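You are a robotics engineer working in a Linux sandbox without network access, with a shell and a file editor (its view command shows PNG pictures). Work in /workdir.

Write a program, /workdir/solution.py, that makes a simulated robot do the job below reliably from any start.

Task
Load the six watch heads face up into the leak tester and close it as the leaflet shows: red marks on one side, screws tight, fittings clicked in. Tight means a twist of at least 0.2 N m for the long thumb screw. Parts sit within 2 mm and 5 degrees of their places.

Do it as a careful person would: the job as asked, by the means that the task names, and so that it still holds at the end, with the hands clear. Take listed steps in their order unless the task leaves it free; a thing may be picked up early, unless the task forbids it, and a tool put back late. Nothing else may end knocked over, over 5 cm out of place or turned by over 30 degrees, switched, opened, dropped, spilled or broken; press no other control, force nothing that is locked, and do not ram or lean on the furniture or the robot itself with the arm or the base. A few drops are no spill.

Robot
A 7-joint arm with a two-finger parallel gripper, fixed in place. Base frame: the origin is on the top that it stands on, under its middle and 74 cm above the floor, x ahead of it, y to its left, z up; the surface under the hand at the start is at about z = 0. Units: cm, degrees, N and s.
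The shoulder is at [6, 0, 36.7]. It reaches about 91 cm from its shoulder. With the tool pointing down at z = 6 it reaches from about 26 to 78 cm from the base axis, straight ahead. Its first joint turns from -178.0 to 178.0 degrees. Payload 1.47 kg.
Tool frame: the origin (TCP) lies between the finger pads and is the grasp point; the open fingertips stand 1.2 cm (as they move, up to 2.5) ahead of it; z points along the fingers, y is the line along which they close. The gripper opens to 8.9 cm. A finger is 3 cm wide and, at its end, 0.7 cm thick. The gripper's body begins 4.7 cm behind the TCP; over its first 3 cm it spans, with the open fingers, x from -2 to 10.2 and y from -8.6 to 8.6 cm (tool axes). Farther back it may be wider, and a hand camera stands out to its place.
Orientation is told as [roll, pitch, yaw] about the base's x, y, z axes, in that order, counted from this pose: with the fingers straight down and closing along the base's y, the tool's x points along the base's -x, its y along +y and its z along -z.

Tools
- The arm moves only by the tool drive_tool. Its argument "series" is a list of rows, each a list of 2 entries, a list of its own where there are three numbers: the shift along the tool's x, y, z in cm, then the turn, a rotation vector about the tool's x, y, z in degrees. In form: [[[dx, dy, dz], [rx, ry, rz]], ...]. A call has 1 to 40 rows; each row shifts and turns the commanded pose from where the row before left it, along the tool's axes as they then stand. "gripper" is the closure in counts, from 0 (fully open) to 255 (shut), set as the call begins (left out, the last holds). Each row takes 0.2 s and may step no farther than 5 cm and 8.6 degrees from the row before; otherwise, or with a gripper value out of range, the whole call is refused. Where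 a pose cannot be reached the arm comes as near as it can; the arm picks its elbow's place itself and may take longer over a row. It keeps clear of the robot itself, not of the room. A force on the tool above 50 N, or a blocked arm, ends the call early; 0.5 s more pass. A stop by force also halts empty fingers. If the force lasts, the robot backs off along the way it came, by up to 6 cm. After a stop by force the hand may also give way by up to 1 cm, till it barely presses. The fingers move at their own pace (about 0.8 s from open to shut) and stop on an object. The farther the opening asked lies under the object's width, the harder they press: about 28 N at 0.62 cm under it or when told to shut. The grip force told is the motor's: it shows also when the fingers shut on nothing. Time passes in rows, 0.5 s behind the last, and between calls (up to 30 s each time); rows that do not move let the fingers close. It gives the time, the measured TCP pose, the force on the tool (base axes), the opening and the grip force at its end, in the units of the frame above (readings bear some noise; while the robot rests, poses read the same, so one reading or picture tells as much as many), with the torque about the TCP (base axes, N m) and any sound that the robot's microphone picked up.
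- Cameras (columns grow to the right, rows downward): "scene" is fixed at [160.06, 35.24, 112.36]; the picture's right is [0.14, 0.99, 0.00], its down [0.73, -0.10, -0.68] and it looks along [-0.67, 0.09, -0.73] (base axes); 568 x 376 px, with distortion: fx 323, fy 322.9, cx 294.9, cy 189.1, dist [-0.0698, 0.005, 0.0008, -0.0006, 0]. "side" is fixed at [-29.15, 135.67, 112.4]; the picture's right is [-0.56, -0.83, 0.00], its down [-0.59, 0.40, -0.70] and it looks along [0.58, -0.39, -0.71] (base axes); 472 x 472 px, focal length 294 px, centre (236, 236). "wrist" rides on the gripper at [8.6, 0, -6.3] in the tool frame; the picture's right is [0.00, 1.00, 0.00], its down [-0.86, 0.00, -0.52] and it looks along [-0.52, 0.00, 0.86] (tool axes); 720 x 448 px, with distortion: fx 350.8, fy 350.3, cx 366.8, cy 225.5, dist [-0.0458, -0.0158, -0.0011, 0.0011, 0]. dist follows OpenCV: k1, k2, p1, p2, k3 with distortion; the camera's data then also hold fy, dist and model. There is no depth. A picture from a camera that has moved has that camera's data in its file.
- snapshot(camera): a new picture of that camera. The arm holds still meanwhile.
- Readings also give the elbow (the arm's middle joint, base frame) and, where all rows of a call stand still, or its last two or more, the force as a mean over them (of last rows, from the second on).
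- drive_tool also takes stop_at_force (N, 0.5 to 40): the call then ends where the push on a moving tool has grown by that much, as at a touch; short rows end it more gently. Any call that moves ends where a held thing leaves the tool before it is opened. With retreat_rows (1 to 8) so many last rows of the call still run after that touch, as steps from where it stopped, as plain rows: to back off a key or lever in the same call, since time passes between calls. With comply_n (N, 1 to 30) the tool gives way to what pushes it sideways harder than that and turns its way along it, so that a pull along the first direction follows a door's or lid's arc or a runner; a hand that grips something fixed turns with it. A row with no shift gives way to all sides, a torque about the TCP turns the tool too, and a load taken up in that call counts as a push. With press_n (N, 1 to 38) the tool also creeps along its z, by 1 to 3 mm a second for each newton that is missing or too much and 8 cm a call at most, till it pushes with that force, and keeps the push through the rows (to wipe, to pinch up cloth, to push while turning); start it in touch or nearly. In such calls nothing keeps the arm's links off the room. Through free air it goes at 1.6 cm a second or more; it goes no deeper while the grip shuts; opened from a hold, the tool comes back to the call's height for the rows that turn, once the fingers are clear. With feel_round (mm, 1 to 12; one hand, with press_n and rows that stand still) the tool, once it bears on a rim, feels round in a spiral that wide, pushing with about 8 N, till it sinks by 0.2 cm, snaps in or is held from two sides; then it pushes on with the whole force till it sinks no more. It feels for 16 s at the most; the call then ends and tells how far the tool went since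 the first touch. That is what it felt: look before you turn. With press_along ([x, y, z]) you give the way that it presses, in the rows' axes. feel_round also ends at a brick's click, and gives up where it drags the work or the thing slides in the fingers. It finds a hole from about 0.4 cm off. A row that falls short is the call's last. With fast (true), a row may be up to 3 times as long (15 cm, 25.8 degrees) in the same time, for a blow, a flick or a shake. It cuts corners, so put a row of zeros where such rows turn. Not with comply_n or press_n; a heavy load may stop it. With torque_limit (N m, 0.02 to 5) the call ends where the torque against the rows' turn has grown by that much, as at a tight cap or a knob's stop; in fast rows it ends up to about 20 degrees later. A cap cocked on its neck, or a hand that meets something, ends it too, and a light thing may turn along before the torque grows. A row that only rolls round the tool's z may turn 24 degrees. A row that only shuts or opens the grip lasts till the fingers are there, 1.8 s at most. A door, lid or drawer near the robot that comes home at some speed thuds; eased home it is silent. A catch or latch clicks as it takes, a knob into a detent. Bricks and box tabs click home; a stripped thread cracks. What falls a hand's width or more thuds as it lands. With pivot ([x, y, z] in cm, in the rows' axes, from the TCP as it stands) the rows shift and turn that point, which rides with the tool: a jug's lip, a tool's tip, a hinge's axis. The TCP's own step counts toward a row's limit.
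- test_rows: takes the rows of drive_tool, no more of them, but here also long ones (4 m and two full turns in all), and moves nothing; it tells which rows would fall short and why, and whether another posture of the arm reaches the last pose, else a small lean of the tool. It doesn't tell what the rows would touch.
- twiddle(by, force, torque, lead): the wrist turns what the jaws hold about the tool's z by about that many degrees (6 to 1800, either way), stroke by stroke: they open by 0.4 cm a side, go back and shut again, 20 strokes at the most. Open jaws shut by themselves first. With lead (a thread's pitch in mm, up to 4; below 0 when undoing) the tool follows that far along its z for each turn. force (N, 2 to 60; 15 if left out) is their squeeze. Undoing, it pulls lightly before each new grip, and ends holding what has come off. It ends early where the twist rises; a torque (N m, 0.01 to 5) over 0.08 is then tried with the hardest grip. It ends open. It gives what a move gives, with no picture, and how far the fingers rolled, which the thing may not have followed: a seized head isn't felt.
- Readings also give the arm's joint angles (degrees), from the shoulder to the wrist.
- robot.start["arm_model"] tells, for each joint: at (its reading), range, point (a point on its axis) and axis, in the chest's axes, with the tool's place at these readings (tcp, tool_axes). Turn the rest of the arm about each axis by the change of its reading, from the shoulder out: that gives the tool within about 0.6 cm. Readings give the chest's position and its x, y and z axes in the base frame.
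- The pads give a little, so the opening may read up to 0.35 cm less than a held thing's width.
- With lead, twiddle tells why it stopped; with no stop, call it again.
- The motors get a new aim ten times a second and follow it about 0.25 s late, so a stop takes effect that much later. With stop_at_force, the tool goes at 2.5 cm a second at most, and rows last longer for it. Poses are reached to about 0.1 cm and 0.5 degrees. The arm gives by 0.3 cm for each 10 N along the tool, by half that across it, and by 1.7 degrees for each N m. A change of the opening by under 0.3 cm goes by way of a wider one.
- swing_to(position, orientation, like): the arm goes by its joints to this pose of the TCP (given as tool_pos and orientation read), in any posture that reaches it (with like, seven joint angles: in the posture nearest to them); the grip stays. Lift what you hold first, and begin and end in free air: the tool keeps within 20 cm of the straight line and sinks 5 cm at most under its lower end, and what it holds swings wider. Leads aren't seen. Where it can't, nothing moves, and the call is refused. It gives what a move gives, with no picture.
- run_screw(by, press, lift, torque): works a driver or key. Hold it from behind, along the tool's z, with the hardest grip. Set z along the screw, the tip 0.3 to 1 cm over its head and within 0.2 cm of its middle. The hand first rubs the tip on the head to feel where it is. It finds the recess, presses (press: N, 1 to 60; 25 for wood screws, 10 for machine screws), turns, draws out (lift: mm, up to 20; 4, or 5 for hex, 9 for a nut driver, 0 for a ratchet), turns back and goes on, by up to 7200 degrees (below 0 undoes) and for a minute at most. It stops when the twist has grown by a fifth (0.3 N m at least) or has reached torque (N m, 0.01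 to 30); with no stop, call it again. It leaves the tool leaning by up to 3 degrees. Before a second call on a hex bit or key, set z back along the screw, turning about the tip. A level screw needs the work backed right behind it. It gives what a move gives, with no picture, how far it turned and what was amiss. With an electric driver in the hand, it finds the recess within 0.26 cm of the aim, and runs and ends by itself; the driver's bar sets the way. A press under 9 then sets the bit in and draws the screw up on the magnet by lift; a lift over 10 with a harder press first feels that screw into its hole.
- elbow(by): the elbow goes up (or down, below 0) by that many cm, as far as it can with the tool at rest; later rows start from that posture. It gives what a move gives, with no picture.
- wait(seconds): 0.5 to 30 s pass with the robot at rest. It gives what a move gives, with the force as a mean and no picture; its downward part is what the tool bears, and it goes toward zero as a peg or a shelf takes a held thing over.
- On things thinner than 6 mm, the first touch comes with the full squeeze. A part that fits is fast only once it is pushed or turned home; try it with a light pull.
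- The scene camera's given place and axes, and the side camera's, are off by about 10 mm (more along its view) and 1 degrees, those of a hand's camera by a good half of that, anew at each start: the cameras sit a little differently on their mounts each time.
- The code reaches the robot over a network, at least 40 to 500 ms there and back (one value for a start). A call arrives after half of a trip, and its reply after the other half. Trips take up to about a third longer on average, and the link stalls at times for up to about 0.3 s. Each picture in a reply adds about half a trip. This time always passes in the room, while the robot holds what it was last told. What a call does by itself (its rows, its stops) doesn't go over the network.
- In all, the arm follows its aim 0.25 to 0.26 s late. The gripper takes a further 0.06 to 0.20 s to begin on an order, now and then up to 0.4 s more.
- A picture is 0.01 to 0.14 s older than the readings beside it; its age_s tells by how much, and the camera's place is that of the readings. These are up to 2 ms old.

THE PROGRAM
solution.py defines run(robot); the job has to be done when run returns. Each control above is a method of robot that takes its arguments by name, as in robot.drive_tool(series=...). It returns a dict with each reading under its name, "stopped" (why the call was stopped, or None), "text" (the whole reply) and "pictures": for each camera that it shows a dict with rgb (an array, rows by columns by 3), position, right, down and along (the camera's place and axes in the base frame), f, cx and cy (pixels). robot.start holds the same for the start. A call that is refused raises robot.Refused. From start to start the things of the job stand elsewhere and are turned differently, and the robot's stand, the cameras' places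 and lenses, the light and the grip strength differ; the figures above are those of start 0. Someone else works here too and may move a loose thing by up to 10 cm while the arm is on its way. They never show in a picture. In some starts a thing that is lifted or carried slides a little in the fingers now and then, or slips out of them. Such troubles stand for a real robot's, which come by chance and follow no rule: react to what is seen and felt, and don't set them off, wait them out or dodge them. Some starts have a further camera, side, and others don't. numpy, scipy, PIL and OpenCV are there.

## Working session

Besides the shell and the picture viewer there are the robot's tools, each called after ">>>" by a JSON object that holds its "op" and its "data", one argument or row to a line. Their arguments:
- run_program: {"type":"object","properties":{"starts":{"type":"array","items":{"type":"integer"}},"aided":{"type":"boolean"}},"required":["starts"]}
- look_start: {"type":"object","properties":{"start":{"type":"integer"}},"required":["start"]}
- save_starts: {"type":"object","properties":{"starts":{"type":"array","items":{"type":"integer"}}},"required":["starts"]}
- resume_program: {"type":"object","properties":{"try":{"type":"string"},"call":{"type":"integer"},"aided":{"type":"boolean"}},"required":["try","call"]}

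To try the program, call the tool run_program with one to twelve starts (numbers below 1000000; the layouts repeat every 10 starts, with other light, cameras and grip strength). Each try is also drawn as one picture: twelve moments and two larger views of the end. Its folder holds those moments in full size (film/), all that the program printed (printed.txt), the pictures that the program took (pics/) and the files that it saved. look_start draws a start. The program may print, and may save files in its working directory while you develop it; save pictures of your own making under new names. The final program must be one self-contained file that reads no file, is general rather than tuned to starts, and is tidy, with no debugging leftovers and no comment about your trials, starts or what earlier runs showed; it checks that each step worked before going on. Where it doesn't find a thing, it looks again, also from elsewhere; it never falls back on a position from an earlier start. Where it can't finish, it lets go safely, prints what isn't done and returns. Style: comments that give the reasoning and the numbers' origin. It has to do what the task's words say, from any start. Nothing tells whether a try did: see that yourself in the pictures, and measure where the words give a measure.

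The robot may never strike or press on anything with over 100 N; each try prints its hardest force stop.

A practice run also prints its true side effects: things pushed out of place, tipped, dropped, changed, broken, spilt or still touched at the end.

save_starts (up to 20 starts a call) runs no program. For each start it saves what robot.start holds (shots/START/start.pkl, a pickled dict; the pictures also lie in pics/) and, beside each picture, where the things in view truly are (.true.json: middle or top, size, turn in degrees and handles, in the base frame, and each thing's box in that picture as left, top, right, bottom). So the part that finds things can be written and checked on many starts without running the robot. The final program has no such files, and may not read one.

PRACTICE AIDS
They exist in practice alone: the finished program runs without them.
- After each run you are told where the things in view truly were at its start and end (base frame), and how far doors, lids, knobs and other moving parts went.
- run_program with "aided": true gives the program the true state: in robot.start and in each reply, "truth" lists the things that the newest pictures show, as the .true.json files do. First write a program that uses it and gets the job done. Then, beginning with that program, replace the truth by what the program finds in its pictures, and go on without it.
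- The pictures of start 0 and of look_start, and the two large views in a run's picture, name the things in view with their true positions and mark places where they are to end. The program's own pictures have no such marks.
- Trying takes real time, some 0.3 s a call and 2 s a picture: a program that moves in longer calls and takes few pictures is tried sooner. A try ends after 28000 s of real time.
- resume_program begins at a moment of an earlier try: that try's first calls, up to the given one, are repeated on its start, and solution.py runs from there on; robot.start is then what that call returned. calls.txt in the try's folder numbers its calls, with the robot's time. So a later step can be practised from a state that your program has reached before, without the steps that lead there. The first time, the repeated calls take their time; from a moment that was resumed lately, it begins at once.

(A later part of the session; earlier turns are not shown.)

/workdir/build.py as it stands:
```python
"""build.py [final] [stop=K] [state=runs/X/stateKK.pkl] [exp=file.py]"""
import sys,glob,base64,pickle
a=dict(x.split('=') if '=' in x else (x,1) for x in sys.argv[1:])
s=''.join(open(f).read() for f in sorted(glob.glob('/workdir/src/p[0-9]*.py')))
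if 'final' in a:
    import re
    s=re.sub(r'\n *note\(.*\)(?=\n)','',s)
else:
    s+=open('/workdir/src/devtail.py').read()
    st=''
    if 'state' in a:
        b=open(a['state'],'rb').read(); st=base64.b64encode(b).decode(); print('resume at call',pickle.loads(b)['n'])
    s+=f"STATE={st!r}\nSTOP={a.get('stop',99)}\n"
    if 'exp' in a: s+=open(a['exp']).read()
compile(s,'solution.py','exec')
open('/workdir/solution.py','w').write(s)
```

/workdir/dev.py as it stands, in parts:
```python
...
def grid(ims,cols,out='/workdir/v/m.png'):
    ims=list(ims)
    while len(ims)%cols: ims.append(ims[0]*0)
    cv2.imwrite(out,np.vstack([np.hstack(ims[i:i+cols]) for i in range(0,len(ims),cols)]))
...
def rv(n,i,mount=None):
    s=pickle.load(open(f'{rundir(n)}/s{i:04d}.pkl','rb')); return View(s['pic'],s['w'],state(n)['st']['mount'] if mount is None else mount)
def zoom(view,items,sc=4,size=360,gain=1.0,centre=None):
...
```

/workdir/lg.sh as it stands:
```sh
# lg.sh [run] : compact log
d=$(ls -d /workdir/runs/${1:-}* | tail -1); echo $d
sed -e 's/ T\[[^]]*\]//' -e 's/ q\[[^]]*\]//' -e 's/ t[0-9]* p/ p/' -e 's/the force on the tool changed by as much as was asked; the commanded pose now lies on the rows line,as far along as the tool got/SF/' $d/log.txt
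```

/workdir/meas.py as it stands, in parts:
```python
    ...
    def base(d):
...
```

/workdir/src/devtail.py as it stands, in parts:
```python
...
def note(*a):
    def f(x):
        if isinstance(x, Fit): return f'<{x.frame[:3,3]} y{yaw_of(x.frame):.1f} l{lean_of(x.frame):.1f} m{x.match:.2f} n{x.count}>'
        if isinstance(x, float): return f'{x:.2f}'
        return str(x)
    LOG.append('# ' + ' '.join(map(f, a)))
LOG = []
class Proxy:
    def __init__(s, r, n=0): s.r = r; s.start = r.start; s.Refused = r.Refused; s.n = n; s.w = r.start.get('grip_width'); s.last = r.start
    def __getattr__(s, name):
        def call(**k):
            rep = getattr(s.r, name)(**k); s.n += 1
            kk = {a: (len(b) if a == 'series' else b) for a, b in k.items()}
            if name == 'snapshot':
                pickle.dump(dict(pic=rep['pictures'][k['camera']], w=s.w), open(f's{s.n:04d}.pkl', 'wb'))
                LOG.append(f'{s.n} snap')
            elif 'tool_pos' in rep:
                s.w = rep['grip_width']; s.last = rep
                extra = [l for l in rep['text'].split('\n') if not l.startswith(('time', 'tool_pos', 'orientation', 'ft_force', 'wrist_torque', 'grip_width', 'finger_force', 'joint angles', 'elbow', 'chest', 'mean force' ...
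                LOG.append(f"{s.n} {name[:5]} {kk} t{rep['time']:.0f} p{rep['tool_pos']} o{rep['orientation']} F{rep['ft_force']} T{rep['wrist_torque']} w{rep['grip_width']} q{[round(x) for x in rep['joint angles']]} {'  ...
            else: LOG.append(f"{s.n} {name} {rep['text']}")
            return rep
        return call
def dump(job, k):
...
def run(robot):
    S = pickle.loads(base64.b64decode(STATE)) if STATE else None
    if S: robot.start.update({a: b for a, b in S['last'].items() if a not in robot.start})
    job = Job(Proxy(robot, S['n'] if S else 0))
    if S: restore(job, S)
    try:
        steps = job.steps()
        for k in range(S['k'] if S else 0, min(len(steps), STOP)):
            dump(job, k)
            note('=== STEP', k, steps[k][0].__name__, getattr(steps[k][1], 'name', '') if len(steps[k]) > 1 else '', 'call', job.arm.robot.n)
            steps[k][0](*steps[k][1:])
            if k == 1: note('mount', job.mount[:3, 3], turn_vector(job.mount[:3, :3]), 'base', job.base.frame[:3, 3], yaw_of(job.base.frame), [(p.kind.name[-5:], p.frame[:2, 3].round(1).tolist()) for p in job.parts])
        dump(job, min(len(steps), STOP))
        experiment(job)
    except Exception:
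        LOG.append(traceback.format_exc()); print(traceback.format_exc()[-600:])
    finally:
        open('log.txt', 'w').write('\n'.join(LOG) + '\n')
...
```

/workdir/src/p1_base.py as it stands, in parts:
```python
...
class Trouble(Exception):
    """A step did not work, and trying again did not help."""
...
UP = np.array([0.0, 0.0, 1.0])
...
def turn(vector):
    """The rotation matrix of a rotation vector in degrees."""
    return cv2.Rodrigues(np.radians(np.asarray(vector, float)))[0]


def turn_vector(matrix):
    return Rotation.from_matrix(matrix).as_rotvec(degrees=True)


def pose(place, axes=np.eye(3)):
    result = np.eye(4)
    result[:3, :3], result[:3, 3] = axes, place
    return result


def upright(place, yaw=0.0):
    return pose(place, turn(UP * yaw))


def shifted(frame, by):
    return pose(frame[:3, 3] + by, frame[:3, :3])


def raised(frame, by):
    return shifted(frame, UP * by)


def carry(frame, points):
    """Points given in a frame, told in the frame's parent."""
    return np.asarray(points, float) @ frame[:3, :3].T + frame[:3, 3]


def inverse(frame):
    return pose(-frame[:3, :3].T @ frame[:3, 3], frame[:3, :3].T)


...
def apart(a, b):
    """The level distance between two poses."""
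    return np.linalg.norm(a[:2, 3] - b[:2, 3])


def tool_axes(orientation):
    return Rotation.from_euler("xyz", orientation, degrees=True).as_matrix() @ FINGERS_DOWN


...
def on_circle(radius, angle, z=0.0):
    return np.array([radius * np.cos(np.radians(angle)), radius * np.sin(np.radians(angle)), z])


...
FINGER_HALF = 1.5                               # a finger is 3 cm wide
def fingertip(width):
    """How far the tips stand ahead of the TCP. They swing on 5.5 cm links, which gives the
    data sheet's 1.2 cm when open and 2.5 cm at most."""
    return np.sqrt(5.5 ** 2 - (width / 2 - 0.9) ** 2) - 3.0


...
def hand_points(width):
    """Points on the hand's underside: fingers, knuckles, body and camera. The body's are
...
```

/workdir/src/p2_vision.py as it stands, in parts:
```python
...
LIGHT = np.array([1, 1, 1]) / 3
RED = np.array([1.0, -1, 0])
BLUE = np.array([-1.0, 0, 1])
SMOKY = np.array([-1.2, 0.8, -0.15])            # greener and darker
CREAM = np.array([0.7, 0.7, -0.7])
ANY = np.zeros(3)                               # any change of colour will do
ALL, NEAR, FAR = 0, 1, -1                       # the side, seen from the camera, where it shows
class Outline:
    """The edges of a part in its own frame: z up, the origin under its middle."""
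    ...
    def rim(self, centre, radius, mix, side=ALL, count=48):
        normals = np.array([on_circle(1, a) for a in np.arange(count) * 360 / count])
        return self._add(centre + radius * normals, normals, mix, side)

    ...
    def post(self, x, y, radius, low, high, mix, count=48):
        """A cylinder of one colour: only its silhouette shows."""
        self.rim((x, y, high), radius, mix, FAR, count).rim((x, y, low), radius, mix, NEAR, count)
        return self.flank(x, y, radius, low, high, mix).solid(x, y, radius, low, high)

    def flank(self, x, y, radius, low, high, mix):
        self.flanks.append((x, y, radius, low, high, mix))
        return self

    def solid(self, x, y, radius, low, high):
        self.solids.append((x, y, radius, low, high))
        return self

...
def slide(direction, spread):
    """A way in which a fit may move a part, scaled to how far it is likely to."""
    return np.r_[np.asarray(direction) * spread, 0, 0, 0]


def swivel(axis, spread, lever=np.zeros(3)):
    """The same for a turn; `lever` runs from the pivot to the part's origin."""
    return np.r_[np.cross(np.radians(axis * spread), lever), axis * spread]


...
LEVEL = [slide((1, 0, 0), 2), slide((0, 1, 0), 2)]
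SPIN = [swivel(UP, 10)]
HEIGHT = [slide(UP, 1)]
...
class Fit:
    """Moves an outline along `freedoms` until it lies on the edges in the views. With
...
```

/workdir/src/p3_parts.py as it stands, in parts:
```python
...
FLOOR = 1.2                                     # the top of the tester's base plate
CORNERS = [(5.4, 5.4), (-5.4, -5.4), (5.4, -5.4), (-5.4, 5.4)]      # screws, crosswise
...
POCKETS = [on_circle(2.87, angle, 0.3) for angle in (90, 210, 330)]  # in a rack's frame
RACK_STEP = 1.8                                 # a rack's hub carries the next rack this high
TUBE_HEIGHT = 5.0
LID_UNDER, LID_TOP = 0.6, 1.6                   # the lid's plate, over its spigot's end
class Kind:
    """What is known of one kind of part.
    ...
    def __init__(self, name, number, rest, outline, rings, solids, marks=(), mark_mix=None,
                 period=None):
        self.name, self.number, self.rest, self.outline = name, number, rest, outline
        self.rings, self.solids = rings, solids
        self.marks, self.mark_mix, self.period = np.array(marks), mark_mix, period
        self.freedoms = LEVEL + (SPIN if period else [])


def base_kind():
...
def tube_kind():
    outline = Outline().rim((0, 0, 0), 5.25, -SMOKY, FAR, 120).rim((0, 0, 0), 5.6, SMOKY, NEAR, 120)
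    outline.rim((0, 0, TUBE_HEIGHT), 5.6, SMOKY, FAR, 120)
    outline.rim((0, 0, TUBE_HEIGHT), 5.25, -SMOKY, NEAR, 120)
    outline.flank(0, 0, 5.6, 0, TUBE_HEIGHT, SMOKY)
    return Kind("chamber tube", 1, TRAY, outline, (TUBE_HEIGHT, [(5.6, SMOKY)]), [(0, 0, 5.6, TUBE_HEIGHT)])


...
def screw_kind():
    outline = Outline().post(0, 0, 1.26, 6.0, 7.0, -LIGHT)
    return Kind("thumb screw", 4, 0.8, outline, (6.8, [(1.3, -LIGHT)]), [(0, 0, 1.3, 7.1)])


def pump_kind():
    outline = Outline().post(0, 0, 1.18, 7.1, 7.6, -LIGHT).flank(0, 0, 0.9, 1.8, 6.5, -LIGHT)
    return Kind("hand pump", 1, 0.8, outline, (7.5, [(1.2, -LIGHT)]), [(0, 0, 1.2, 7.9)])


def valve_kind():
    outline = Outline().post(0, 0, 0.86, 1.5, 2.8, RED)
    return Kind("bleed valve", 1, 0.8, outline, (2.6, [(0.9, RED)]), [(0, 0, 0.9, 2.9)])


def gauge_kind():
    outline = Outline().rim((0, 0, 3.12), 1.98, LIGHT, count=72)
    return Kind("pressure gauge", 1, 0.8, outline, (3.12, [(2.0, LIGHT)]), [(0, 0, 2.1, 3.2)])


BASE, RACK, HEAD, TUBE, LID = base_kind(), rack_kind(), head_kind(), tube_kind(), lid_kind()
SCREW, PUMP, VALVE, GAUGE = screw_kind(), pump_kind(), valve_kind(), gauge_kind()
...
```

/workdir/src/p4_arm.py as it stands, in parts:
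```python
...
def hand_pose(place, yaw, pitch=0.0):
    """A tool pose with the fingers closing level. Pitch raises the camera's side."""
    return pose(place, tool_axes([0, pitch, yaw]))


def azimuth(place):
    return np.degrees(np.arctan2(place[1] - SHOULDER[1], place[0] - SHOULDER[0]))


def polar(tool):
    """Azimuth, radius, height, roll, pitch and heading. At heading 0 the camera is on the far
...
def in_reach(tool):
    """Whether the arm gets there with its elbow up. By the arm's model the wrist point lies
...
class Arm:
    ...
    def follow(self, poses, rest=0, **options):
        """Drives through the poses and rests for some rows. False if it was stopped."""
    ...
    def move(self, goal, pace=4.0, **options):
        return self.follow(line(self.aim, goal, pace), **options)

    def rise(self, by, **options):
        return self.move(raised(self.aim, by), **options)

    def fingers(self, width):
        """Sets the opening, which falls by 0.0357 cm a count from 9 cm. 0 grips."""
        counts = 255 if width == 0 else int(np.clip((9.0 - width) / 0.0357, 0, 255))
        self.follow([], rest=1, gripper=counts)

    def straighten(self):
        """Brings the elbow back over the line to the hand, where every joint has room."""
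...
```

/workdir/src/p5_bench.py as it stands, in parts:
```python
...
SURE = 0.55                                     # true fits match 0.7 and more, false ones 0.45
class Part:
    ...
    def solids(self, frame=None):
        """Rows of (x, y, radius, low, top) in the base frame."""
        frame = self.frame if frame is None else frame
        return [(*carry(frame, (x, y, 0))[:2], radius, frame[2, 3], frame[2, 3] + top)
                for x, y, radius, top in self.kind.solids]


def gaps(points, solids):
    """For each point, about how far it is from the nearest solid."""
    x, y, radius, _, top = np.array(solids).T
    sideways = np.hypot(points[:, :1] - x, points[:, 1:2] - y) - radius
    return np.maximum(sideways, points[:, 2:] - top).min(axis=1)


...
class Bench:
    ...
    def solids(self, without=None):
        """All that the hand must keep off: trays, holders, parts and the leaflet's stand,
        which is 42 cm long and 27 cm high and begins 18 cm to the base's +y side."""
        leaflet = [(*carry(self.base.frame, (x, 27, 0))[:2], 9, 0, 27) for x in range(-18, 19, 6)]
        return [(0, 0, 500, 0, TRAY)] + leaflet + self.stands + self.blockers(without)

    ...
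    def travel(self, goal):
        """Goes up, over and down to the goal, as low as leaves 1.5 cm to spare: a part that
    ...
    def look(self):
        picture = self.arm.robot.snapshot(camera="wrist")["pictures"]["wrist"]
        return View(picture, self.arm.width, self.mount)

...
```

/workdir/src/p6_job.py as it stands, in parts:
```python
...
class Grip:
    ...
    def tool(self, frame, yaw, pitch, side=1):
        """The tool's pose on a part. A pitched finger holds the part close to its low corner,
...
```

```bash
cd /workdir; python3 - <<'E'
p='/workdir/src/p3_parts.py'
s=open(p).read()
s=s.replace("Outline().post(0, 0, 1.18, 7.1, 7.6, -LIGHT).flank(0, 0, 0.9, 1.8, 6.5, -LIGHT)","Outline().rim((0, 0, 7.58), 1.18, -LIGHT, FAR).rim((0, 0, 1.18), 0.98, -LIGHT, NEAR)\n    outline.flank(0, 0, 0.98, 1.2, 6.3, -LIGHT).solid(0, 0, 1.18, 7.1, 7.6)")
s=s.replace("Outline().rim((0, 0, 3.12), 1.98, LIGHT, count=72)","Outline().rim((0, 0, 3.13), 1.975, LIGHT, count=60)\n    outline.rim((0, 0, 3.18), 0.145, -LIGHT, count=30)      # the needle's hub")
s=s.replace("5.25, -SMOKY","5.2, -SMOKY")
open(p,'w').write(s)
E
cat > t8.py <<'E'
from dev import *
HS=Outline().post(0, 0, 1.26, 6.0, 7.0, -LIGHT).flank(0,0,0.29,0,4.5,ANY).rim((0,0,0),0.29,ANY,NEAR,24)
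ims=[]
for n,i0,ih,kind,o,spot,tl in ((10,177,[180,183],SCREW,HS,(51.74,-29.05,.8),([51.85,-29.05,9.17],[0.1,0.1,149.8])),(10,193,[196,199],SCREW,HS,(57.36,-29.28,.8),([57.49,-29.4,9.32],[0.1,0.2,149.6])),
   (11,0,[180,183],PUMP,PUMP.outline,(67.35,-36.73,.8),178),(11,0,[203,206],VALVE,VALVE.outline,(52.33,-36.08,.8),201),(11,0,[226,229],GAUGE,GAUGE.outline,(59.85,-36.40,.8),224)):
    T=rv(n,tl).tool if isinstance(tl,int) else pose(tl[0],tool_axes(tl[1]))
    ih0=inverse(T)@upright(spot); ih0[1,3]=0
    for i in ih:
        v=rv(n,i); fr=v.tool@ih0; ac=v.tool[:3,1]; piv=carry(v.tool,(0,0,1.8))
        fs=[Fit(o,raised(fr,-d),[v],[slide(np.cross(ac,UP),.2),slide(UP,.3),slide(ac,.05),swivel(ac,1.5,fr[:3,3]-piv)],(5,3,2)) for d in (0,.3,.6,.9)]
        f=max(fs,key=lambda f:f.match); R=np.array([np.cross(ac,UP),ac,UP])
        print(kind.name,i,[round(x.match,2) for x in fs],f.count,R@(f.frame[:3,3]-fr[:3,3]),R@turn_vector(f.frame[:3,:3]@fr[:3,:3].T))
        ims.append(zoom(v,[(o,f.frame)],2,380,1.8,carry(f.frame,(0,0,4.5 if kind in(SCREW,PUMP) else 2))))
grid(ims,4)
E
python3 t8.py
```

```text
thumb screw 180 [np.float64(0.98), np.float64(0.98), np.float64(0.45), np.float64(0.38)] 81 [ 0.008 -0.02   0.043] [ 0.    -0.427 -0.001]
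thumb screw 183 [np.float64(0.59), np.float64(0.26), np.float64(0.24), np.float64(0.34)] 83 [ 0.095  0.001 -0.028] [ 0.    -0.344  0.   ]
thumb screw 196 [np.float64(0.98), np.float64(0.96), np.float64(0.96), np.float64(0.98)] 85 [ 0.051  0.003 -0.516] [-0.    -0.208 -0.   ]
thumb screw 199 [np.float64(0.32), np.float64(0.69), np.float64(0.69), np.float64(0.3)] 84 [ 0.103 -0.002 -0.561] [ 0.    -0.135 -0.   ]
hand pump 180 [np.float64(0.92), np.float64(0.95), np.float64(0.93), np.float64(0.48)] 79 [ 0.061 -0.051  0.016] [ 0.    -0.063 -0.   ]
hand pump 183 [np.float64(0.44), np.float64(0.66), np.float64(0.64), np.float64(0.43)] 79 [-0.392 -0.03  -0.171] [0.    1.545 0.011]
bleed valve 203 [np.float64(0.46), np.float64(0.45), np.float64(0.12), np.float64(0.12)] 28 [-0.006 -0.006  0.039] [-0.     0.114  0.   ]
bleed valve 206 [np.float64(0.5), np.float64(0.52), np.float64(0.09), np.float64(0.09)] 29 [ 0.078  0.001 -0.063] [-0.    -0.004 -0.   ]
pressure gauge 226 [np.float64(0.53), np.float64(0.17), np.float64(0.07), np.float64(0.09)] 70 [-0.04  -0.001  0.077] [-0.    -0.142  0.001]
pressure gauge 229 [np.float64(0.67), np.float64(0.18), np.float64(0.07), np.float64(0.06)] 72 [ 0.201 -0.007 -0.199] [-0.     1.206 -0.006]
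```

View /workdir/v/m.png

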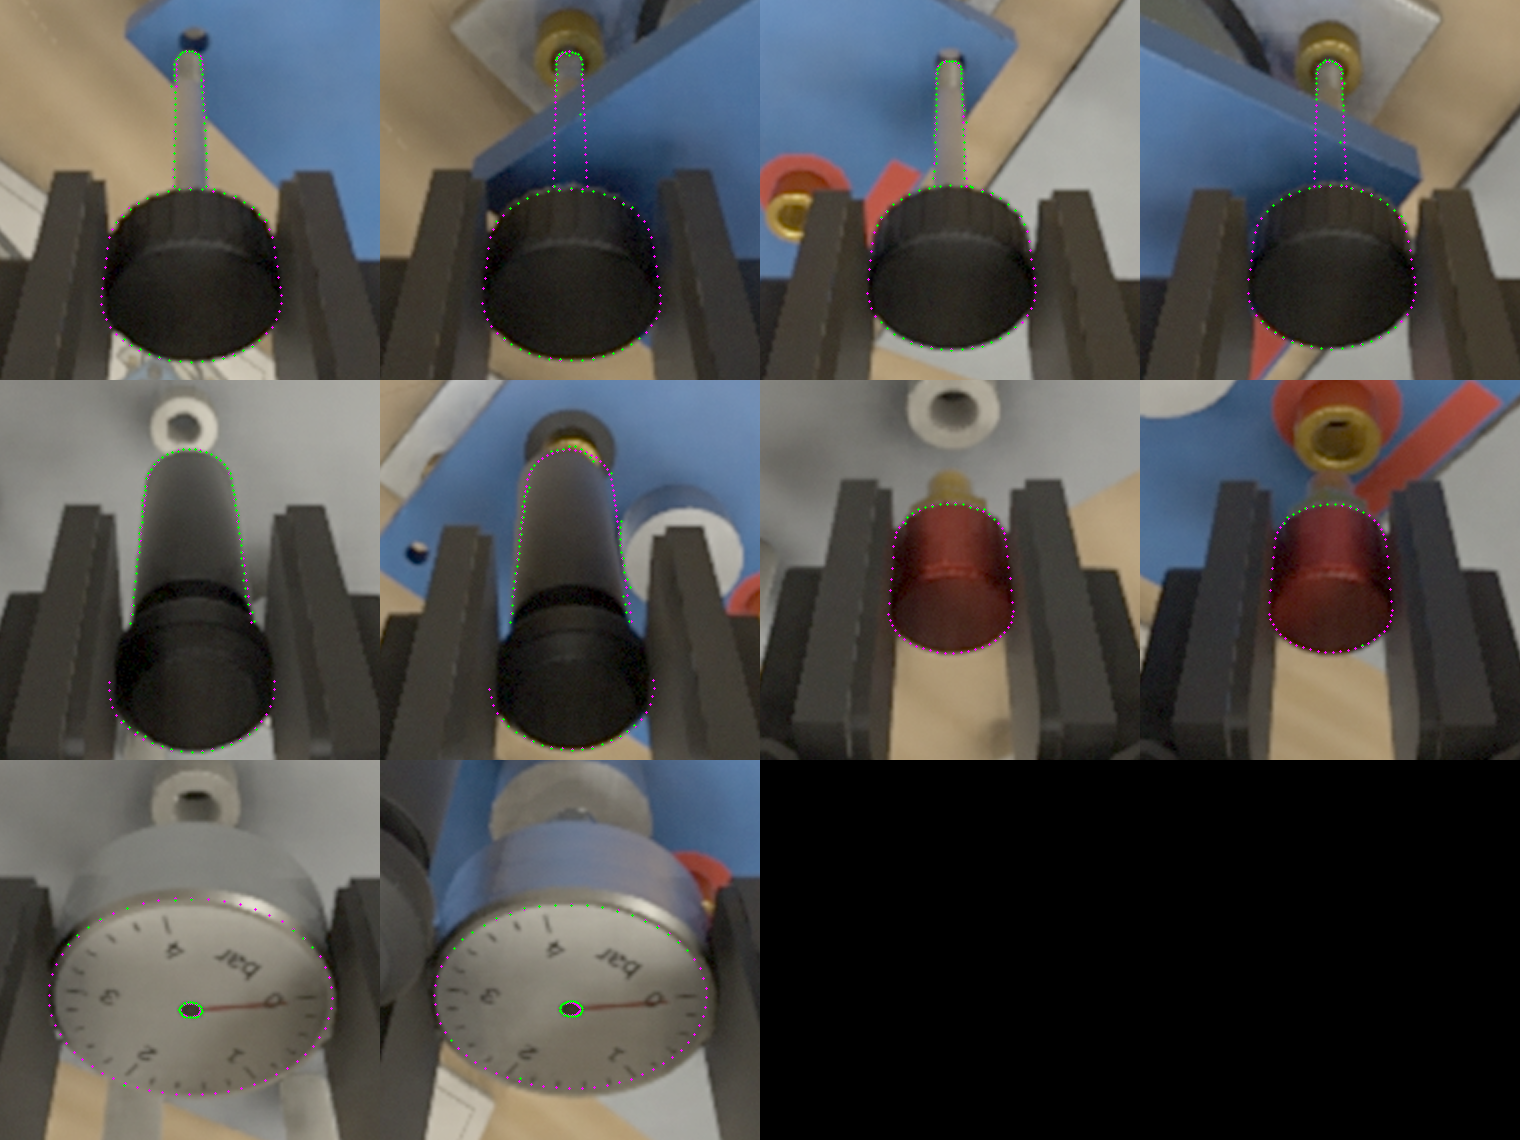

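```bash
cd /workdir; python3 - <<'E'
p='/workdir/src/p2_vision.py'
s=open(p).read()
s=s.replace("BLUE = np.array([-1.0, 0, 1])\n","DEEP_RED = np.array([0.5, -1, 0])               # also tells red in shadow from lit wood\nBLUE = np.array([-1.0, 0, 1])\n")
open(p,'w').write(s)
p='/workdir/src/p3_parts.py'
s=open(p).read()
s=s.replace("post(0, 0, 0.86, 1.5, 2.8, RED)","post(0, 0, 0.855, 1.5, 2.8, DEEP_RED)")
s=s.replace("rim((0, 0, 1.18), 0.98, -LIGHT, NEAR)\n    outline.flank(0, 0, 0.98, 1.2, 6.3, -LIGHT)","rim((0, 0, 1.18), 0.98, ANY, NEAR)\n    outline.flank(0, 0, 0.98, 1.2, 6.3, ANY)")
s=s.replace('''        self.freedoms = LEVEL + (SPIN if period else [])
''','''        self.freedoms = LEVEL + (SPIN if period else [])
        self.bare = outline                     # its outline when it is out of its holder
''')
s=s.replace('''    outline = Outline().post(0, 0, 1.26, 6.0, 7.0, -LIGHT)
    return Kind("thumb screw", 4, 0.8, outline, (6.8, [(1.3, -LIGHT)]), [(0, 0, 1.3, 7.1)])
''','''    outline, bare = [Outline().post(0, 0, 1.26, 6.0, 7.0, -LIGHT) for _ in range(2)]
    kind = Kind("thumb screw", 4, 0.8, outline, (6.8, [(1.3, -LIGHT)]), [(0, 0, 1.3, 7.1)])
    kind.bare = bare.flank(0, 0, 0.29, 0, 4.5, ANY).rim((0, 0, 0), 0.29, ANY, NEAR, 24)
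    return kind
''')
open(p,'w').write(s)
p='/workdir/src/devtail.py'
s=open(p).read()
s=s.replace("""                LOG.append(f'{s.n} snap')
""","""                LOG.append(f'{s.n} snap')
                tr = rep.get('truth') or []
                for t in (tr['things'] if isinstance(tr, dict) else tr):
                    c = np.array(t['centre']); old = SEEN.setdefault(t['name'], [])
                    if not any(np.linalg.norm(c - o) < 0.15 for o in old):
                        old.append(c)
                        if s.n > 21: LOG.append(f"#T {t['name']} {t['centre']} yaw {t.get('yaw')} tilt {t.get('tilt')} z {t.get('foot_top_z')}")
""").replace("LOG = []\n","LOG = []; SEEN = {}\n")
s=s.replace("        LOG.append(traceback.format_exc()); print(traceback.format_exc()[-600:])\n","""        LOG.append(traceback.format_exc()); print(LOG[max(i for i, l in enumerate(LOG) if 'STEP' in l or i == 0)], traceback.format_exc()[-160:])
        try:
            job.look(); job.arm.rise(12, rest=1); job.look()
        except Exception: pass
""")
open(p,'w').write(s)
E
cat > src/p6_job.py <<'E'
# ----------------------------------------------------------------------------------------
# Handling parts
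# ----------------------------------------------------------------------------------------

class Grip:
    """How a kind of part is held. width: between the pads. low: the fingers' lowest corner over
    the part's foot. play: how much wider the fingers open. draw: the lift that frees it from
    its holder. offset: the held wall's distance from the part's middle."""

    def __init__(self, width, low, play, draw, offset=0.0):
        self.width, self.low, self.play, self.draw, self.offset = width, low, play, draw, offset

    def tool(self, frame, yaw, pitch, side=1):
        """The tool's pose on a part. A pitched finger holds the part close to its low corner,
        so that little of its depth is lost."""
        edge = -np.clip(pitch / 12, -1, 1) * (self.low < 3)
        height = self.low + (FINGER_HALF - abs(edge)) * np.sin(np.radians(abs(pitch)))
        tool = hand_pose(frame[:3, 3] + UP * height, yaw, pitch)
        return tool @ pose([-edge, side * self.offset, -fingertip(self.width)])


GRIPS = {RACK: Grip(1.6, 0.68, 1.2, 1.5), HEAD: Grip(3.9, 0.33, 0.7, 1.5),
         TUBE: Grip(0.6, 3.5, 1.2, 1.5, offset=5.29), LID: Grip(3.2, 1.8, 1.2, 1.5),
         SCREW: Grip(2.55, 5.6, 1.2, 7.0), PUMP: Grip(2.36, 5.8, 1.2, 2.0),
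         VALVE: Grip(1.75, 1.4, 1.2, 2.0), GAUGE: Grip(4.1, 1.6, 1.0, 2.0)}

# Where to try a part that does not go in: twice on the spot, since the arm alone errs by
# 1 mm, then in rings about as far apart as the holes' play.
TRIES = [np.zeros(3)] * 2 + [on_circle(radius, angle) for radius, step in ((0.13, 90), (0.25, 45))
                             for angle in range(0, 360, step)]


class Handler(Bench):
    def crowding(self, tool, part):
        """A cost for having the open hand there; infinite if it touches or cannot get there."""
        grip = GRIPS[part.kind]
        if not (in_reach(tool) and in_reach(raised(tool, grip.draw + 1))):
            return np.inf
        room = gaps(carry(tool, hand_points(grip.width + grip.play)), self.solids(part))
        _, _, _, _, pitch, heading = polar(tool)
        if room.min() < 0.02:
            return np.inf
        return np.sum(np.clip(1 - room / 1.2, 0, 1) ** 2) + abs(pitch) / 2 + (heading / 90) ** 2

    def placing(self, part, in_hand, goal):
        """The best (cost, tool pose) that puts the part on the goal, or on a turn of it that
        looks the same."""
        tools = [goal @ upright((0, 0, 0), yaw) @ inverse(in_hand)
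                 for yaw in range(0, 360, part.kind.period or 10)]
        return min(((self.crowding(tool, part), tool) for tool in tools), key=lambda pair: pair[0])

    def plan(self, part, goal):
        """The grasp that is best for taking the part and for putting it on the goal."""
        grip, options = GRIPS[part.kind], []
        for pitch in (0, -5, 5, -10, 10, -15, 15, -20, 20, 25, 30, 35, 40):
            grasps = [grip.tool(part.frame, yaw, pitch, side) for yaw in range(0, 360, 10)
                      for side in ((1, -1) if grip.offset else (1,))]
            if part.kind is LID:                # its sockets stand on the boss's -x and +x
                grasps = [tool for tool in grasps if abs(tool[:3, 1] @ part.frame[:3, 0]) < 0.5]
            costs = [self.crowding(tool, part) for tool in grasps]
            for k in np.argsort(costs)[:12 if part.kind.period else 2]:
                if costs[k] < np.inf:
                    cost, _ = self.placing(part, inverse(grasps[k]) @ part.frame, goal)
                    options.append((costs[k] + cost, grasps[k]))
        cost, grasp = min(options, key=lambda pair: pair[0], default=(np.inf, None))
        if cost == np.inf:
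            raise Trouble(f"there is no way to hold the {part.kind.name}")
        return grasp

    def hover(self, tool, height):
        """The pose over this one from which to look, leaning as needed to stay in reach."""
        over = raised(tool, height)
        options = [over @ pose((0, 0, 0), turn((0, extra, 0))) for extra in (0, 5, -5, 10, -10)]
        return next(filter(in_reach, options), over)

    def spot(self, part, view, freedoms=None):
        """Brings a part's place up to date, if it shows near where it was."""
        fit = Fit(part.kind.outline, part.frame, [view], freedoms or part.kind.freedoms,
                  blockers=self.blockers(part))
        note("spot", part.kind.name, fit, fit.frame[:3, 3] - part.frame[:3, 3])
        if fit.match > SURE and fit.count > 20:
            part.frame = fit.frame
        return fit.match > SURE and fit.count > 20

    def reach_for(self, part, grasp):
        """Brings the open fingers round the part. False if it is not there."""
        arm, grip = self.arm, GRIPS[part.kind]
        in_hand = inverse(grasp) @ part.frame
        self.travel(self.hover(grasp, 6))
        arm.straighten()
        if not self.spot(part, self.look()):
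            return False
        grasp = part.frame @ inverse(in_hand)
        arm.fingers(grip.width + grip.play)
        arm.move(raised(grasp, 2.5))
        return arm.move(grasp, 0.4, stop_at_force=6)

    def take(self, part, goal):
        arm, grip = self.arm, GRIPS[part.kind]
        grasp = self.plan(part, goal)
        side = (inverse(grasp) @ part.frame)[1, 3]
        if not self.reach_for(part, grasp):
            raise Trouble("not there")
        arm.fingers(0)
        if abs(arm.width - grip.width) > 0.4:
            raise Trouble("wrong width")
        self.held, self.in_hand = part, inverse(arm.tool) @ part.frame
        self.in_hand[1, 3] = side               # the fingers centre it between them
        arm.rise(grip.draw, pace=1.0)

    def see_in_hand(self, view):
        """Measures how the held part has slid. Small round parts look alike all along the line
        of sight, so for them only the slide under their weight is fitted."""
        kind = self.held.kind
        frame = view.tool @ self.in_hand
        along, across = view.tool[:3, 0], view.tool[:3, 1]
        lever = frame[:3, 3] - carry(view.tool, (0, 0, fingertip(view.width) - 1))
        freedoms = [slide(UP, 0.3)]
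        if kind in (SCREW, PUMP):
            freedoms += [swivel(across, 1.5, lever)]
        if kind in (RACK, LID, TUBE):
            freedoms += [slide(np.cross(across, UP), 0.2), slide(across, 0.05),
                         swivel(across, 2, lever), swivel(along, 1, lever)] + kind.freedoms[2:]
        fits = [Fit(kind.bare, raised(frame, -drop), [view], freedoms, (5, 3, 2))
                for drop in (0, 0.3, 0.6, 0.9)]
        fit = max(fits, key=lambda fit: fit.match)
        note("held", fit, np.array([np.cross(across, UP), across, UP]) @ (fit.frame[:3, 3] - frame[:3, 3]), turn_vector(view.tool[:3, :3].T @ fit.frame[:3, :3] @ frame[:3, :3].T @ view.tool[:3, :3]))
        if fit.match > 0.45:
            self.in_hand = inverse(view.tool) @ fit.frame

    def held_frame(self):
        return self.arm.tool @ self.in_hand

    def steer(self, frame):
        """Brings the held part to this frame. The joints stick by 1 mm or so, and each small
        move shakes them loose, so the miss that is measured is made up for in small moves."""
        arm = self.arm
        arm.move(frame @ inverse(self.in_hand), 0.5)
        for _ in range(3):
            miss = (frame[:3, 3] - self.held_frame()[:3, 3]) * (1, 1, 0)
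            if np.linalg.norm(miss) < 0.06:
                break
            arm.move(shifted(arm.aim, 0.6 * miss))

    def sink(self, goal, pace=0.1):
        """Lowers the held part until it bears, and tells how high over the goal it stands.
        A stop on a chamfer eases the hand sideways, so it goes on while it gains."""
        height = np.inf
        while True:
            last, height = height, self.held_frame()[2, 3] - goal[2, 3]
            note("sink", self.held_frame()[:3, 3] - goal[:3, 3])
            if height < 0.12 or last - height < 0.08:
                return height
            self.arm.rise(-height - 0.4, pace=pace, stop_at_force=4)

    def bring(self, goal, entry):
        """Carries the held part to over the goal and gives the turn of the goal it is to take."""
        _, tool = self.placing(self.held, self.in_hand, goal)
        goal = tool @ self.in_hand
        self.travel(raised(tool, entry + 1.5))
        self.check_held()
        self.see_in_hand(self.look())
        return goal

    def check_held(self):
        if self.arm.width < GRIPS[self.held.kind].width - 0.4 or self.arm.reply["stopped"]:
            raise Trouble("lost")

    def enter(self, goal, entry, slack=0.0):
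        """Gets the held part onto the goal, whose hole or peg begins `entry` cm over it."""
        for offset in TRIES:
            self.steer(shifted(goal, offset + UP * (entry + 0.35)))
            if self.sink(goal) < 0.12 + slack:
                return
            self.see_in_hand(self.look())
            if self.held_frame()[2, 3] - goal[2, 3] < 0.12 + slack:
                return
            self.arm.rise(goal[2, 3] + entry + 0.35 - self.held_frame()[2, 3], pace=0.5)
        raise Trouble(f"the {self.held.kind.name} does not go in")

    def let_go(self, frame):
        """Opens a little, draws back, and looks at the part where it now stands."""
        arm, part = self.arm, self.held
        grip = GRIPS[part.kind]
        arm.fingers(grip.width + grip.play)
        part.frame, part.fitted, self.held = frame, True, None
        arm.rise(2.5, pace=1.0)
        arm.move(self.hover(arm.aim, 4), gripper=0, rest=1)
        view = self.look()
        self.spot(part, view)
        self.spot(self.base, view)


# ----------------------------------------------------------------------------------------
# The job
# ----------------------------------------------------------------------------------------

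CLOSED = FLOOR + TUBE_HEIGHT - LID_UNDER        # the height of the lid's foot on the tube
SCREW_START, SCREW_SEAT = 2.3, 1.7              # the tip's height, before and after turning


class Job(Handler):
    def fetch(self, kind, goal):
        part = min((p for p in self.parts if p.kind is kind and not p.fitted),
                   key=lambda p: apart(p.frame, goal))
        self.take(part, goal)

    def stack(self, kind, place, entry):
        goal = self.base.frame @ pose(place)
        self.fetch(kind, goal)
        goal = self.bring(goal, entry)
        self.enter(goal, entry)
        self.let_go(goal)

    def lid(self):
        return next(part for part in self.parts if part.kind is LID)

    def drop_screw(self, corner):
        hole = self.lid().frame @ pose((*corner, LID_TOP - 1.2))
        self.fetch(SCREW, hole)
        hole = self.bring(hole, 1.2)
        self.enter(hole, 1.2)
        bush = pose(carry(self.base.frame, (*corner, SCREW_START)), hole[:3, :3])
        self.steer(raised(bush, 0.5))
        self.sink(bush)
        self.held.corner = corner
        self.let_go(bush)

    def turn_screw(self, corner, by):
        arm = self.arm
        screw = next(p for p in self.parts if getattr(p, "corner", None) == corner)
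        grasp = GRIPS[SCREW].tool(raised(screw.frame, 0.4), azimuth(screw.frame[:3, 3]) + 180, 0)
        self.reach_for(screw, grasp)
        while by > 0:
            arm.call("twiddle", by=min(by, 1800), lead=1.0, torque=0.3)
            note(sorted(arm.reply))
            by -= 1800
            if arm.reply["stopped"]:
                break
        arm.rise(2.5, pace=1.0)
        arm.move(self.hover(arm.aim, 4), gripper=0, rest=1)
        self.spot(screw, self.look(), HEIGHT)

    def click_in(self, kind, x, top):
        arm = self.arm
        goal = self.lid().frame @ pose((x, 0, top - 0.65))
        self.fetch(kind, goal)
        goal = self.bring(goal, 0.65)
        self.enter(goal, 0.65, 0.3)
        arm.follow([], rest=10, press_n=18, press_along=(-arm.tool[2, :3]).tolist())
        arm.aim = arm.tool
        note("pressed", self.held_frame()[:3, 3] - goal[:3, 3], sorted(arm.reply))
        arm.rise(1.5, pace=0.1, stop_at_force=22)
        note("pulled", self.held_frame()[:3, 3] - goal[:3, 3])
        self.let_go(raised(goal, -0.1))

    def steps(self):
        steps = [(self.find_base,), (self.survey,)]
        for level in (FLOOR, FLOOR + RACK_STEP):
            steps.append((self.stack, RACK, UP * level, 0.7))
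            steps += [(self.stack, HEAD, pocket + UP * level, 0.3) for pocket in POCKETS]
        steps.append((self.stack, TUBE, UP * FLOOR, 4.0))
        steps.append((self.stack, LID, UP * CLOSED, 0.6))
        steps += [(self.drop_screw, corner) for corner in CORNERS]
        steps += [(self.turn_screw, CORNERS[k], by) for k, by in ((0, 1980), (1, 3600), (0, 1800), (2, 3600), (3, 3600), (1, 360))]
        steps += [(self.click_in, PUMP, 4, 2.6), (self.click_in, VALVE, -4, 2.6), (self.click_in, GAUGE, 0, 3.2)]
        return steps
E
sed -i 's/arm.rise(1.5, pace=0.1, stop_at_force=22)/arm.rise(0.5, pace=0.1); arm.rise(0.5, pace=0.1, stop_at_force=4)/' src/p6_job.py
grep -A3 'spot chamber' runs/009_start2/log.txt >/dev/null; grep 'g255' runs/009_start2/log.txt | sed 's/.* w/w/' | cut -c1-6 | tr '\n' ' '
python3 build.py state=runs/009_start2/state12.pkl
```

```text
w1.56  w3.9 q w3.89  w3.93  w1.54  w3.83  w3.86  w3.88  w0.61  w3.16  resume at call 171
```

>>> {"op": "resume_program", "data": {
  "try": "009_start2",
  "call": 171,
  "aided": true
}}

```text
start 2: the program ran to its end; ended at 1263 s after 293 calls; force stops 0; side effects: lt valve is still touched; picture: runs/012_start2/film.png
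truly, at the start (base frame, cm): round watch rack middle [0.7, -46.5, 1.8], turned 1.0 degrees; round watch rack middle [15.1, -46.3, 1.8], turned 1.0 degrees; clear chamber tube middle [15.9, -31.7, 3.1], turned 1.0 degrees; blue chamber lid middle [0.3, -31.9, 2.2], turned 1.0 degrees; sealed watch head middle [51.8, -50.7, 1.5], turned 68.0 degrees; sealed watch head middle [59.3, -51.1, 1.5], turned 91.0 degrees; sealed watch head middle [66.7, -51.4, 1.5], turned 114.0 degrees; sealed watch head middle [52.1, -43.8, 1.5], turned 137.0 degrees; sealed watch head middle [59.5, -44.1, 1.5], turned 160.0 degrees; sealed watch head middle [67.0, -44.4, 1.5], turned -177.0 degrees; long thumb screw middle [51.8, -29.0, 4.4], turned -2.0 degrees; long thumb screw middle [57.4, -29.3, 4.4], turned -2.0 degrees; long thumb screw middle [63.0, -29.5, 4.4], turned -2.0 degrees; long thumb screw middle [68.6, -29.7, 4.4], turned -2.0 degrees; pressure gauge middle [59.9, -36.4, 2.4], turned -2.0 degrees; red bleed valve middle [52.4, -36.1, 2.3], turned -2.0 degrees
truly, at the end (base frame, cm): clear chamber tube middle [33.9, -36.0, 3.7], turned 1.0 degrees; blue chamber lid middle [34.0, -36.0, 7.2], turned 0.0 degrees; long thumb screw middle [39.3, -30.6, 5.5], turned 148.0 degrees; long thumb screw middle [28.6, -41.4, 5.2], turned -116.0 degrees; long thumb screw middle [39.4, -41.4, 5.3], turned 149.0 degrees; long thumb screw middle [28.5, -30.6, 5.3], turned 139.0 degrees; pressure gauge middle [59.9, -36.4, 2.4], turned -2.0 degrees; red bleed valve middle [30.2, -36.2, 21.9], turned -54.0 degrees; black hand pump middle [37.9, -36.1, 11.4], turned -22.0 degrees; leak tester base middle [33.9, -36.0, 1.2], turned 0.0 degrees; leak tester leaflet middle [40.8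, -10.5, 13.3], turned 3.0 degrees; chamber parts board middle [7.8, -38.6, 0.3], turned 1.0 degrees; fittings board middle [59.7, -40.9, 3.2], turned -2.0 degrees
# === STEP 23 click_in bleed valve call 352 ^^^^
  File "solution.py", line 960, in enter
    raise Trouble(f"the {self.held.kind.name} does not go in")
<run_path>.Trouble: the bleed valve does not go in
```

```bash
cd /workdir; sh lg.sh | awk '/STEP 12 /,/STEP 16 /' | grep '^#' | grep -v 'spot tester\|#T' | cut -c1-130 | head -50;  sh lg.sh | awk '/STEP 16 /,/STEP 22 /' | grep '^#\|twid' | cut -c1-250 | grep -v '^# \[.elbow\|^# \[.chest'; sh lg.sh | grep -m1 'chest axes'
```

```text
# === STEP 12 drop_screw  call 171
# spot thumb screw <[ 51.74 -29.06   0.8 ] y-0.0 l0.0 m1.00 n53> [-0.01 -0.06  0.  ]
# held <[ 39.32 -30.47   8.72] y-10.1 l0.3 m0.96 n82> [ 0.07 -0.    0.02] [-0.   -0.58  0.  ]
# sink [-0.01 -0.04  1.49]
# sink [ 0.05 -0.1   1.2 ]
# sink [ 0.13 -0.02 -0.28]
# sink [0.05 0.03 0.64]
# sink [0.01 0.06 0.02]
# spot thumb screw <[ 39.32 -30.59   2.3 ] y-10.0 l0.0 m0.98 n53> [-0.05  0.04  0.  ]
# === STEP 13 drop_screw  call 193
# spot thumb screw <[ 57.34 -29.28   0.8 ] y-0.0 l0.0 m1.00 n52> [-0.02 -0.02  0.  ]
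# held <[ 28.47 -41.41   8.74] y-30.1 l0.2 m0.83 n81> [0.05 0.   0.  ] [ 0.   -0.42  0.  ]
# sink [-0.06  0.03  1.59]
# sink [ 0.05 -0.02  1.18]
# sink [ 0.06 -0.03  1.18]
# held <[ 28.58 -41.45   7.21] y-30.1 l0.0 m0.83 n81> [ 0.03 -0.    0.  ] [-0.   -0.27  0.  ]
# sink [-0.01 -0.03  1.51]
# sink [ 0.03 -0.08  1.21]
# sink [ 0.01 -0.05  1.21]
# held <[ 28.55 -41.55   7.21] y-30.1 l0.0 m0.88 n81> [-0.01 -0.    0.  ] [-0.    0.05 -0.  ]
# sink [0.12 0.03 1.55]
# sink [ 0.13 -0.03  1.21]
# sink [0.12 0.04 1.19]
# held <[ 28.68 -41.41   7.23] y-30.1 l0.0 m0.86 n81> [ 0.  0. -0.] [-0.   -0.03  0.  ]
# sink [0.03 0.15 1.6 ]
# sink [ 0.    0.16 -0.58]
# sink [0.03 0.02 0.4 ]
# sink [ 0.05  0.05 -0.02]
# spot thumb screw <[ 28.58 -41.41   2.3 ] y-30.0 l0.0 m0.98 n53> [0.02 0.01 0.  ]
# === STEP 14 drop_screw  call 234
# spot thumb screw <[ 62.92 -29.54   0.8 ] y-0.0 l0.0 m1.00 n53> [-0.03 -0.04  0.  ]
# held <[ 39.21 -41.44   8.71] y-20.4 l0.0 m0.93 n82> [0.06 0.   0.01] [-0.   -0.51  0.  ]
# sink [0.02 0.04 1.46]
# sink [ 0.07 -0.01  1.  ]
# sink [ 0.08 -0.08 -0.42]
# sink [0.01 0.01 0.5 ]
# sink [ 0.04  0.05 -0.01]
# spot thumb screw <[ 39.36 -41.4    2.3 ] y-20.0 l0.0 m0.83 n53> [-0.01  0.02  0.  ]
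# === STEP 15 drop_screw  call 254
# spot thumb screw <[ 68.51 -29.78   0.8 ] y-0.0 l0.0 m1.00 n53> [-0.04 -0.03  0.  ]
# held <[ 28.72 -30.54   8.78] y-20.3 l0.1 m0.81 n83> [ 0.06 -0.    0.01] [-0.   -0.52  0.  ]
# sink [0.05 0.02 1.59]
# sink [ 0.07 -0.1   0.95]
# sink [ 0.11 -0.01 -0.36]
# sink [0.02 0.07 0.52]
# sink [ 0.02  0.04 -0.04]
# spot thumb screw <[ 28.52 -30.59   2.3 ] y-20.0 l0.0 m1.00 n52> [-0.04  0.03  0.  ]
# === STEP 16 turn_screw  call 275
# === STEP 16 turn_screw  call 275
# spot thumb screw <[ 39.31 -30.58   2.3 ] y-10.0 l0.0 m0.94 n53> [-0.02  0.01  0.  ]
281 twidd {by: 1800,lead: 1.0,torque: 0.3} p[39.38,-30.53,10.49] o[-0.7,0.1,-63.7] F[0.4,-1.3,0.5] w3.85 fingers rolled: 1100.0 | strokes: 7
282 twidd {by: 180,lead: 1.0,torque: 0.3} p[39.39,-30.57,10.44] o[-0.5,0.1,-63.5] F[-0.2,1.1,0.4] w3.85 fingers rolled: 180.0 | strokes: 2
#T long thumb screw [39.4, -30.6, 5.5] yaw 147.0 tilt 0 z [1.9, 9.0]
# spot thumb screw <[ 39.31 -30.58   1.97] y-10.0 l0.0 m0.85 n53> [ 0.    0.   -0.33]
# === STEP 17 turn_screw  call 285
# spot thumb screw <[ 28.53 -41.43   2.3 ] y-30.0 l0.0 m0.97 n58> [-0.05 -0.02  0.  ]
292 twidd {by: 1800,lead: 1.0,torque: 0.3} p[28.6,-41.39,10.51] o[0.2,-0.7,-81.8] F[-0.2,0.1,0.2] w3.82 fingers rolled: 1100.0 | strokes: 7
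293 twidd {by: 1800,lead: 1.0,torque: 0.3} p[28.63,-41.46,10.29] o[0.1,-0.6,-82.4] F[-0.4,-0.4,1.0] w3.82 fingers rolled: 900.0 | strokes: 6
#T long thumb screw [28.6, -41.4, 5.3] yaw 129.0 tilt 0 z [1.7, 8.8]
# spot thumb screw <[ 28.53 -41.43   1.67] y-30.0 l0.0 m0.89 n53> [ 0.    0.   -0.63]
# === STEP 18 turn_screw  call 296
# spot thumb screw <[ 39.31 -30.58   1.97] y-10.0 l0.0 m0.00 n0> [0. 0. 0.]
300 twidd {by: 1800,lead: 1.0,torque: 0.3} p[30.37,-39.99,16.74] o[0.1,-0.6,-103.1] F[0.1,0.0,-1.3] w0.0 fingers rolled: 0.0 | strokes: 0 | stopped: the jaws are shut,and hold nothing
# spot thumb screw <[ 39.31 -30.58   1.97] y-10.0 l0.0 m0.00 n0> [0. 0. 0.]
# === STEP 19 turn_screw  call 303
# spot thumb screw <[ 39.35 -41.39   2.3 ] y-20.0 l0.0 m0.83 n53> [-0.    0.01  0.  ]
309 twidd {by: 1800,lead: 1.0,torque: 0.3} p[39.39,-41.36,10.54] o[0.0,-0.7,-61.5] F[0.4,-0.1,0.0] w3.85 fingers rolled: 1090.0 | strokes: 7
310 twidd {by: 1800,lead: 1.0,torque: 0.3} p[39.37,-41.27,10.33] o[-0.8,-0.8,-61.5] F[-0.1,0.3,-1.0] w3.85 fingers rolled: 900.0 | strokes: 6
#T long thumb screw [39.4, -41.4, 5.3] yaw 149.0 tilt 0 z [1.7, 8.8]
# spot thumb screw <[ 39.35 -41.39   1.74] y-20.0 l0.0 m0.92 n53> [ 0.    0.   -0.56]
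# === STEP 20 turn_screw  call 313
# spot thumb screw <[ 28.59 -30.62   2.3 ] y-20.0 l0.0 m0.96 n25> [ 0.06 -0.04  0.  ]
320 twidd {by: 1800,lead: 1.0,torque: 0.3} p[28.54,-30.57,10.44] o[0.1,0.2,-74.2] F[-0.8,1.2,-0.5] w3.84 fingers rolled: 1100.0 | strokes: 7
321 twidd {by: 1800,lead: 1.0,torque: 0.3} p[28.51,-30.59,10.3] o[0.7,0.1,-74.3] F[-0.1,0.4,-0.3] w3.84 fingers rolled: 900.0 | strokes: 6
#T long thumb screw [28.5, -30.6, 5.3] yaw 139.0 tilt 0 z [1.7, 8.8]
# spot thumb screw <[ 28.59 -30.62   2.53] y-20.0 l0.0 m0.15 n53> [0.   0.   0.23]
# === STEP 21 turn_screw  call 324
#T leak tester leaflet [40.8, -10.5, 13.3] yaw 3.0 tilt 0 z [0.0, 26.5]
# spot thumb screw <[ 28.5  -41.51   1.67] y-30.0 l0.0 m0.96 n56> [-0.03 -0.08  0.  ]
331 twidd {by: 360,lead: 1.0,torque: 0.3} p[28.58,-41.35,10.07] o[0.1,0.1,52.5] F[-0.1,0.0,1.0] w3.83 fingers rolled: 225.0 | strokes: 4 | stopped: the twist at the wrist rose to the torque asked for
# spot thumb screw <[ 28.5  -41.51   1.82] y-30.0 l0.0 m0.79 n52> [0.   0.   0.15]
# === STEP 22 click_in hand pump call 334
# ['chest axes', 'chest position', 'elbow', 'finger_force', 'fingers rolled', 'ft_force', 'grip_width', 'joint angles', 'mean force', 'orientation', 'pictures', 'stopped', 'strokes', 'text', 'time', 'tool_pos', 'truth', 'wrist_torque']
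```

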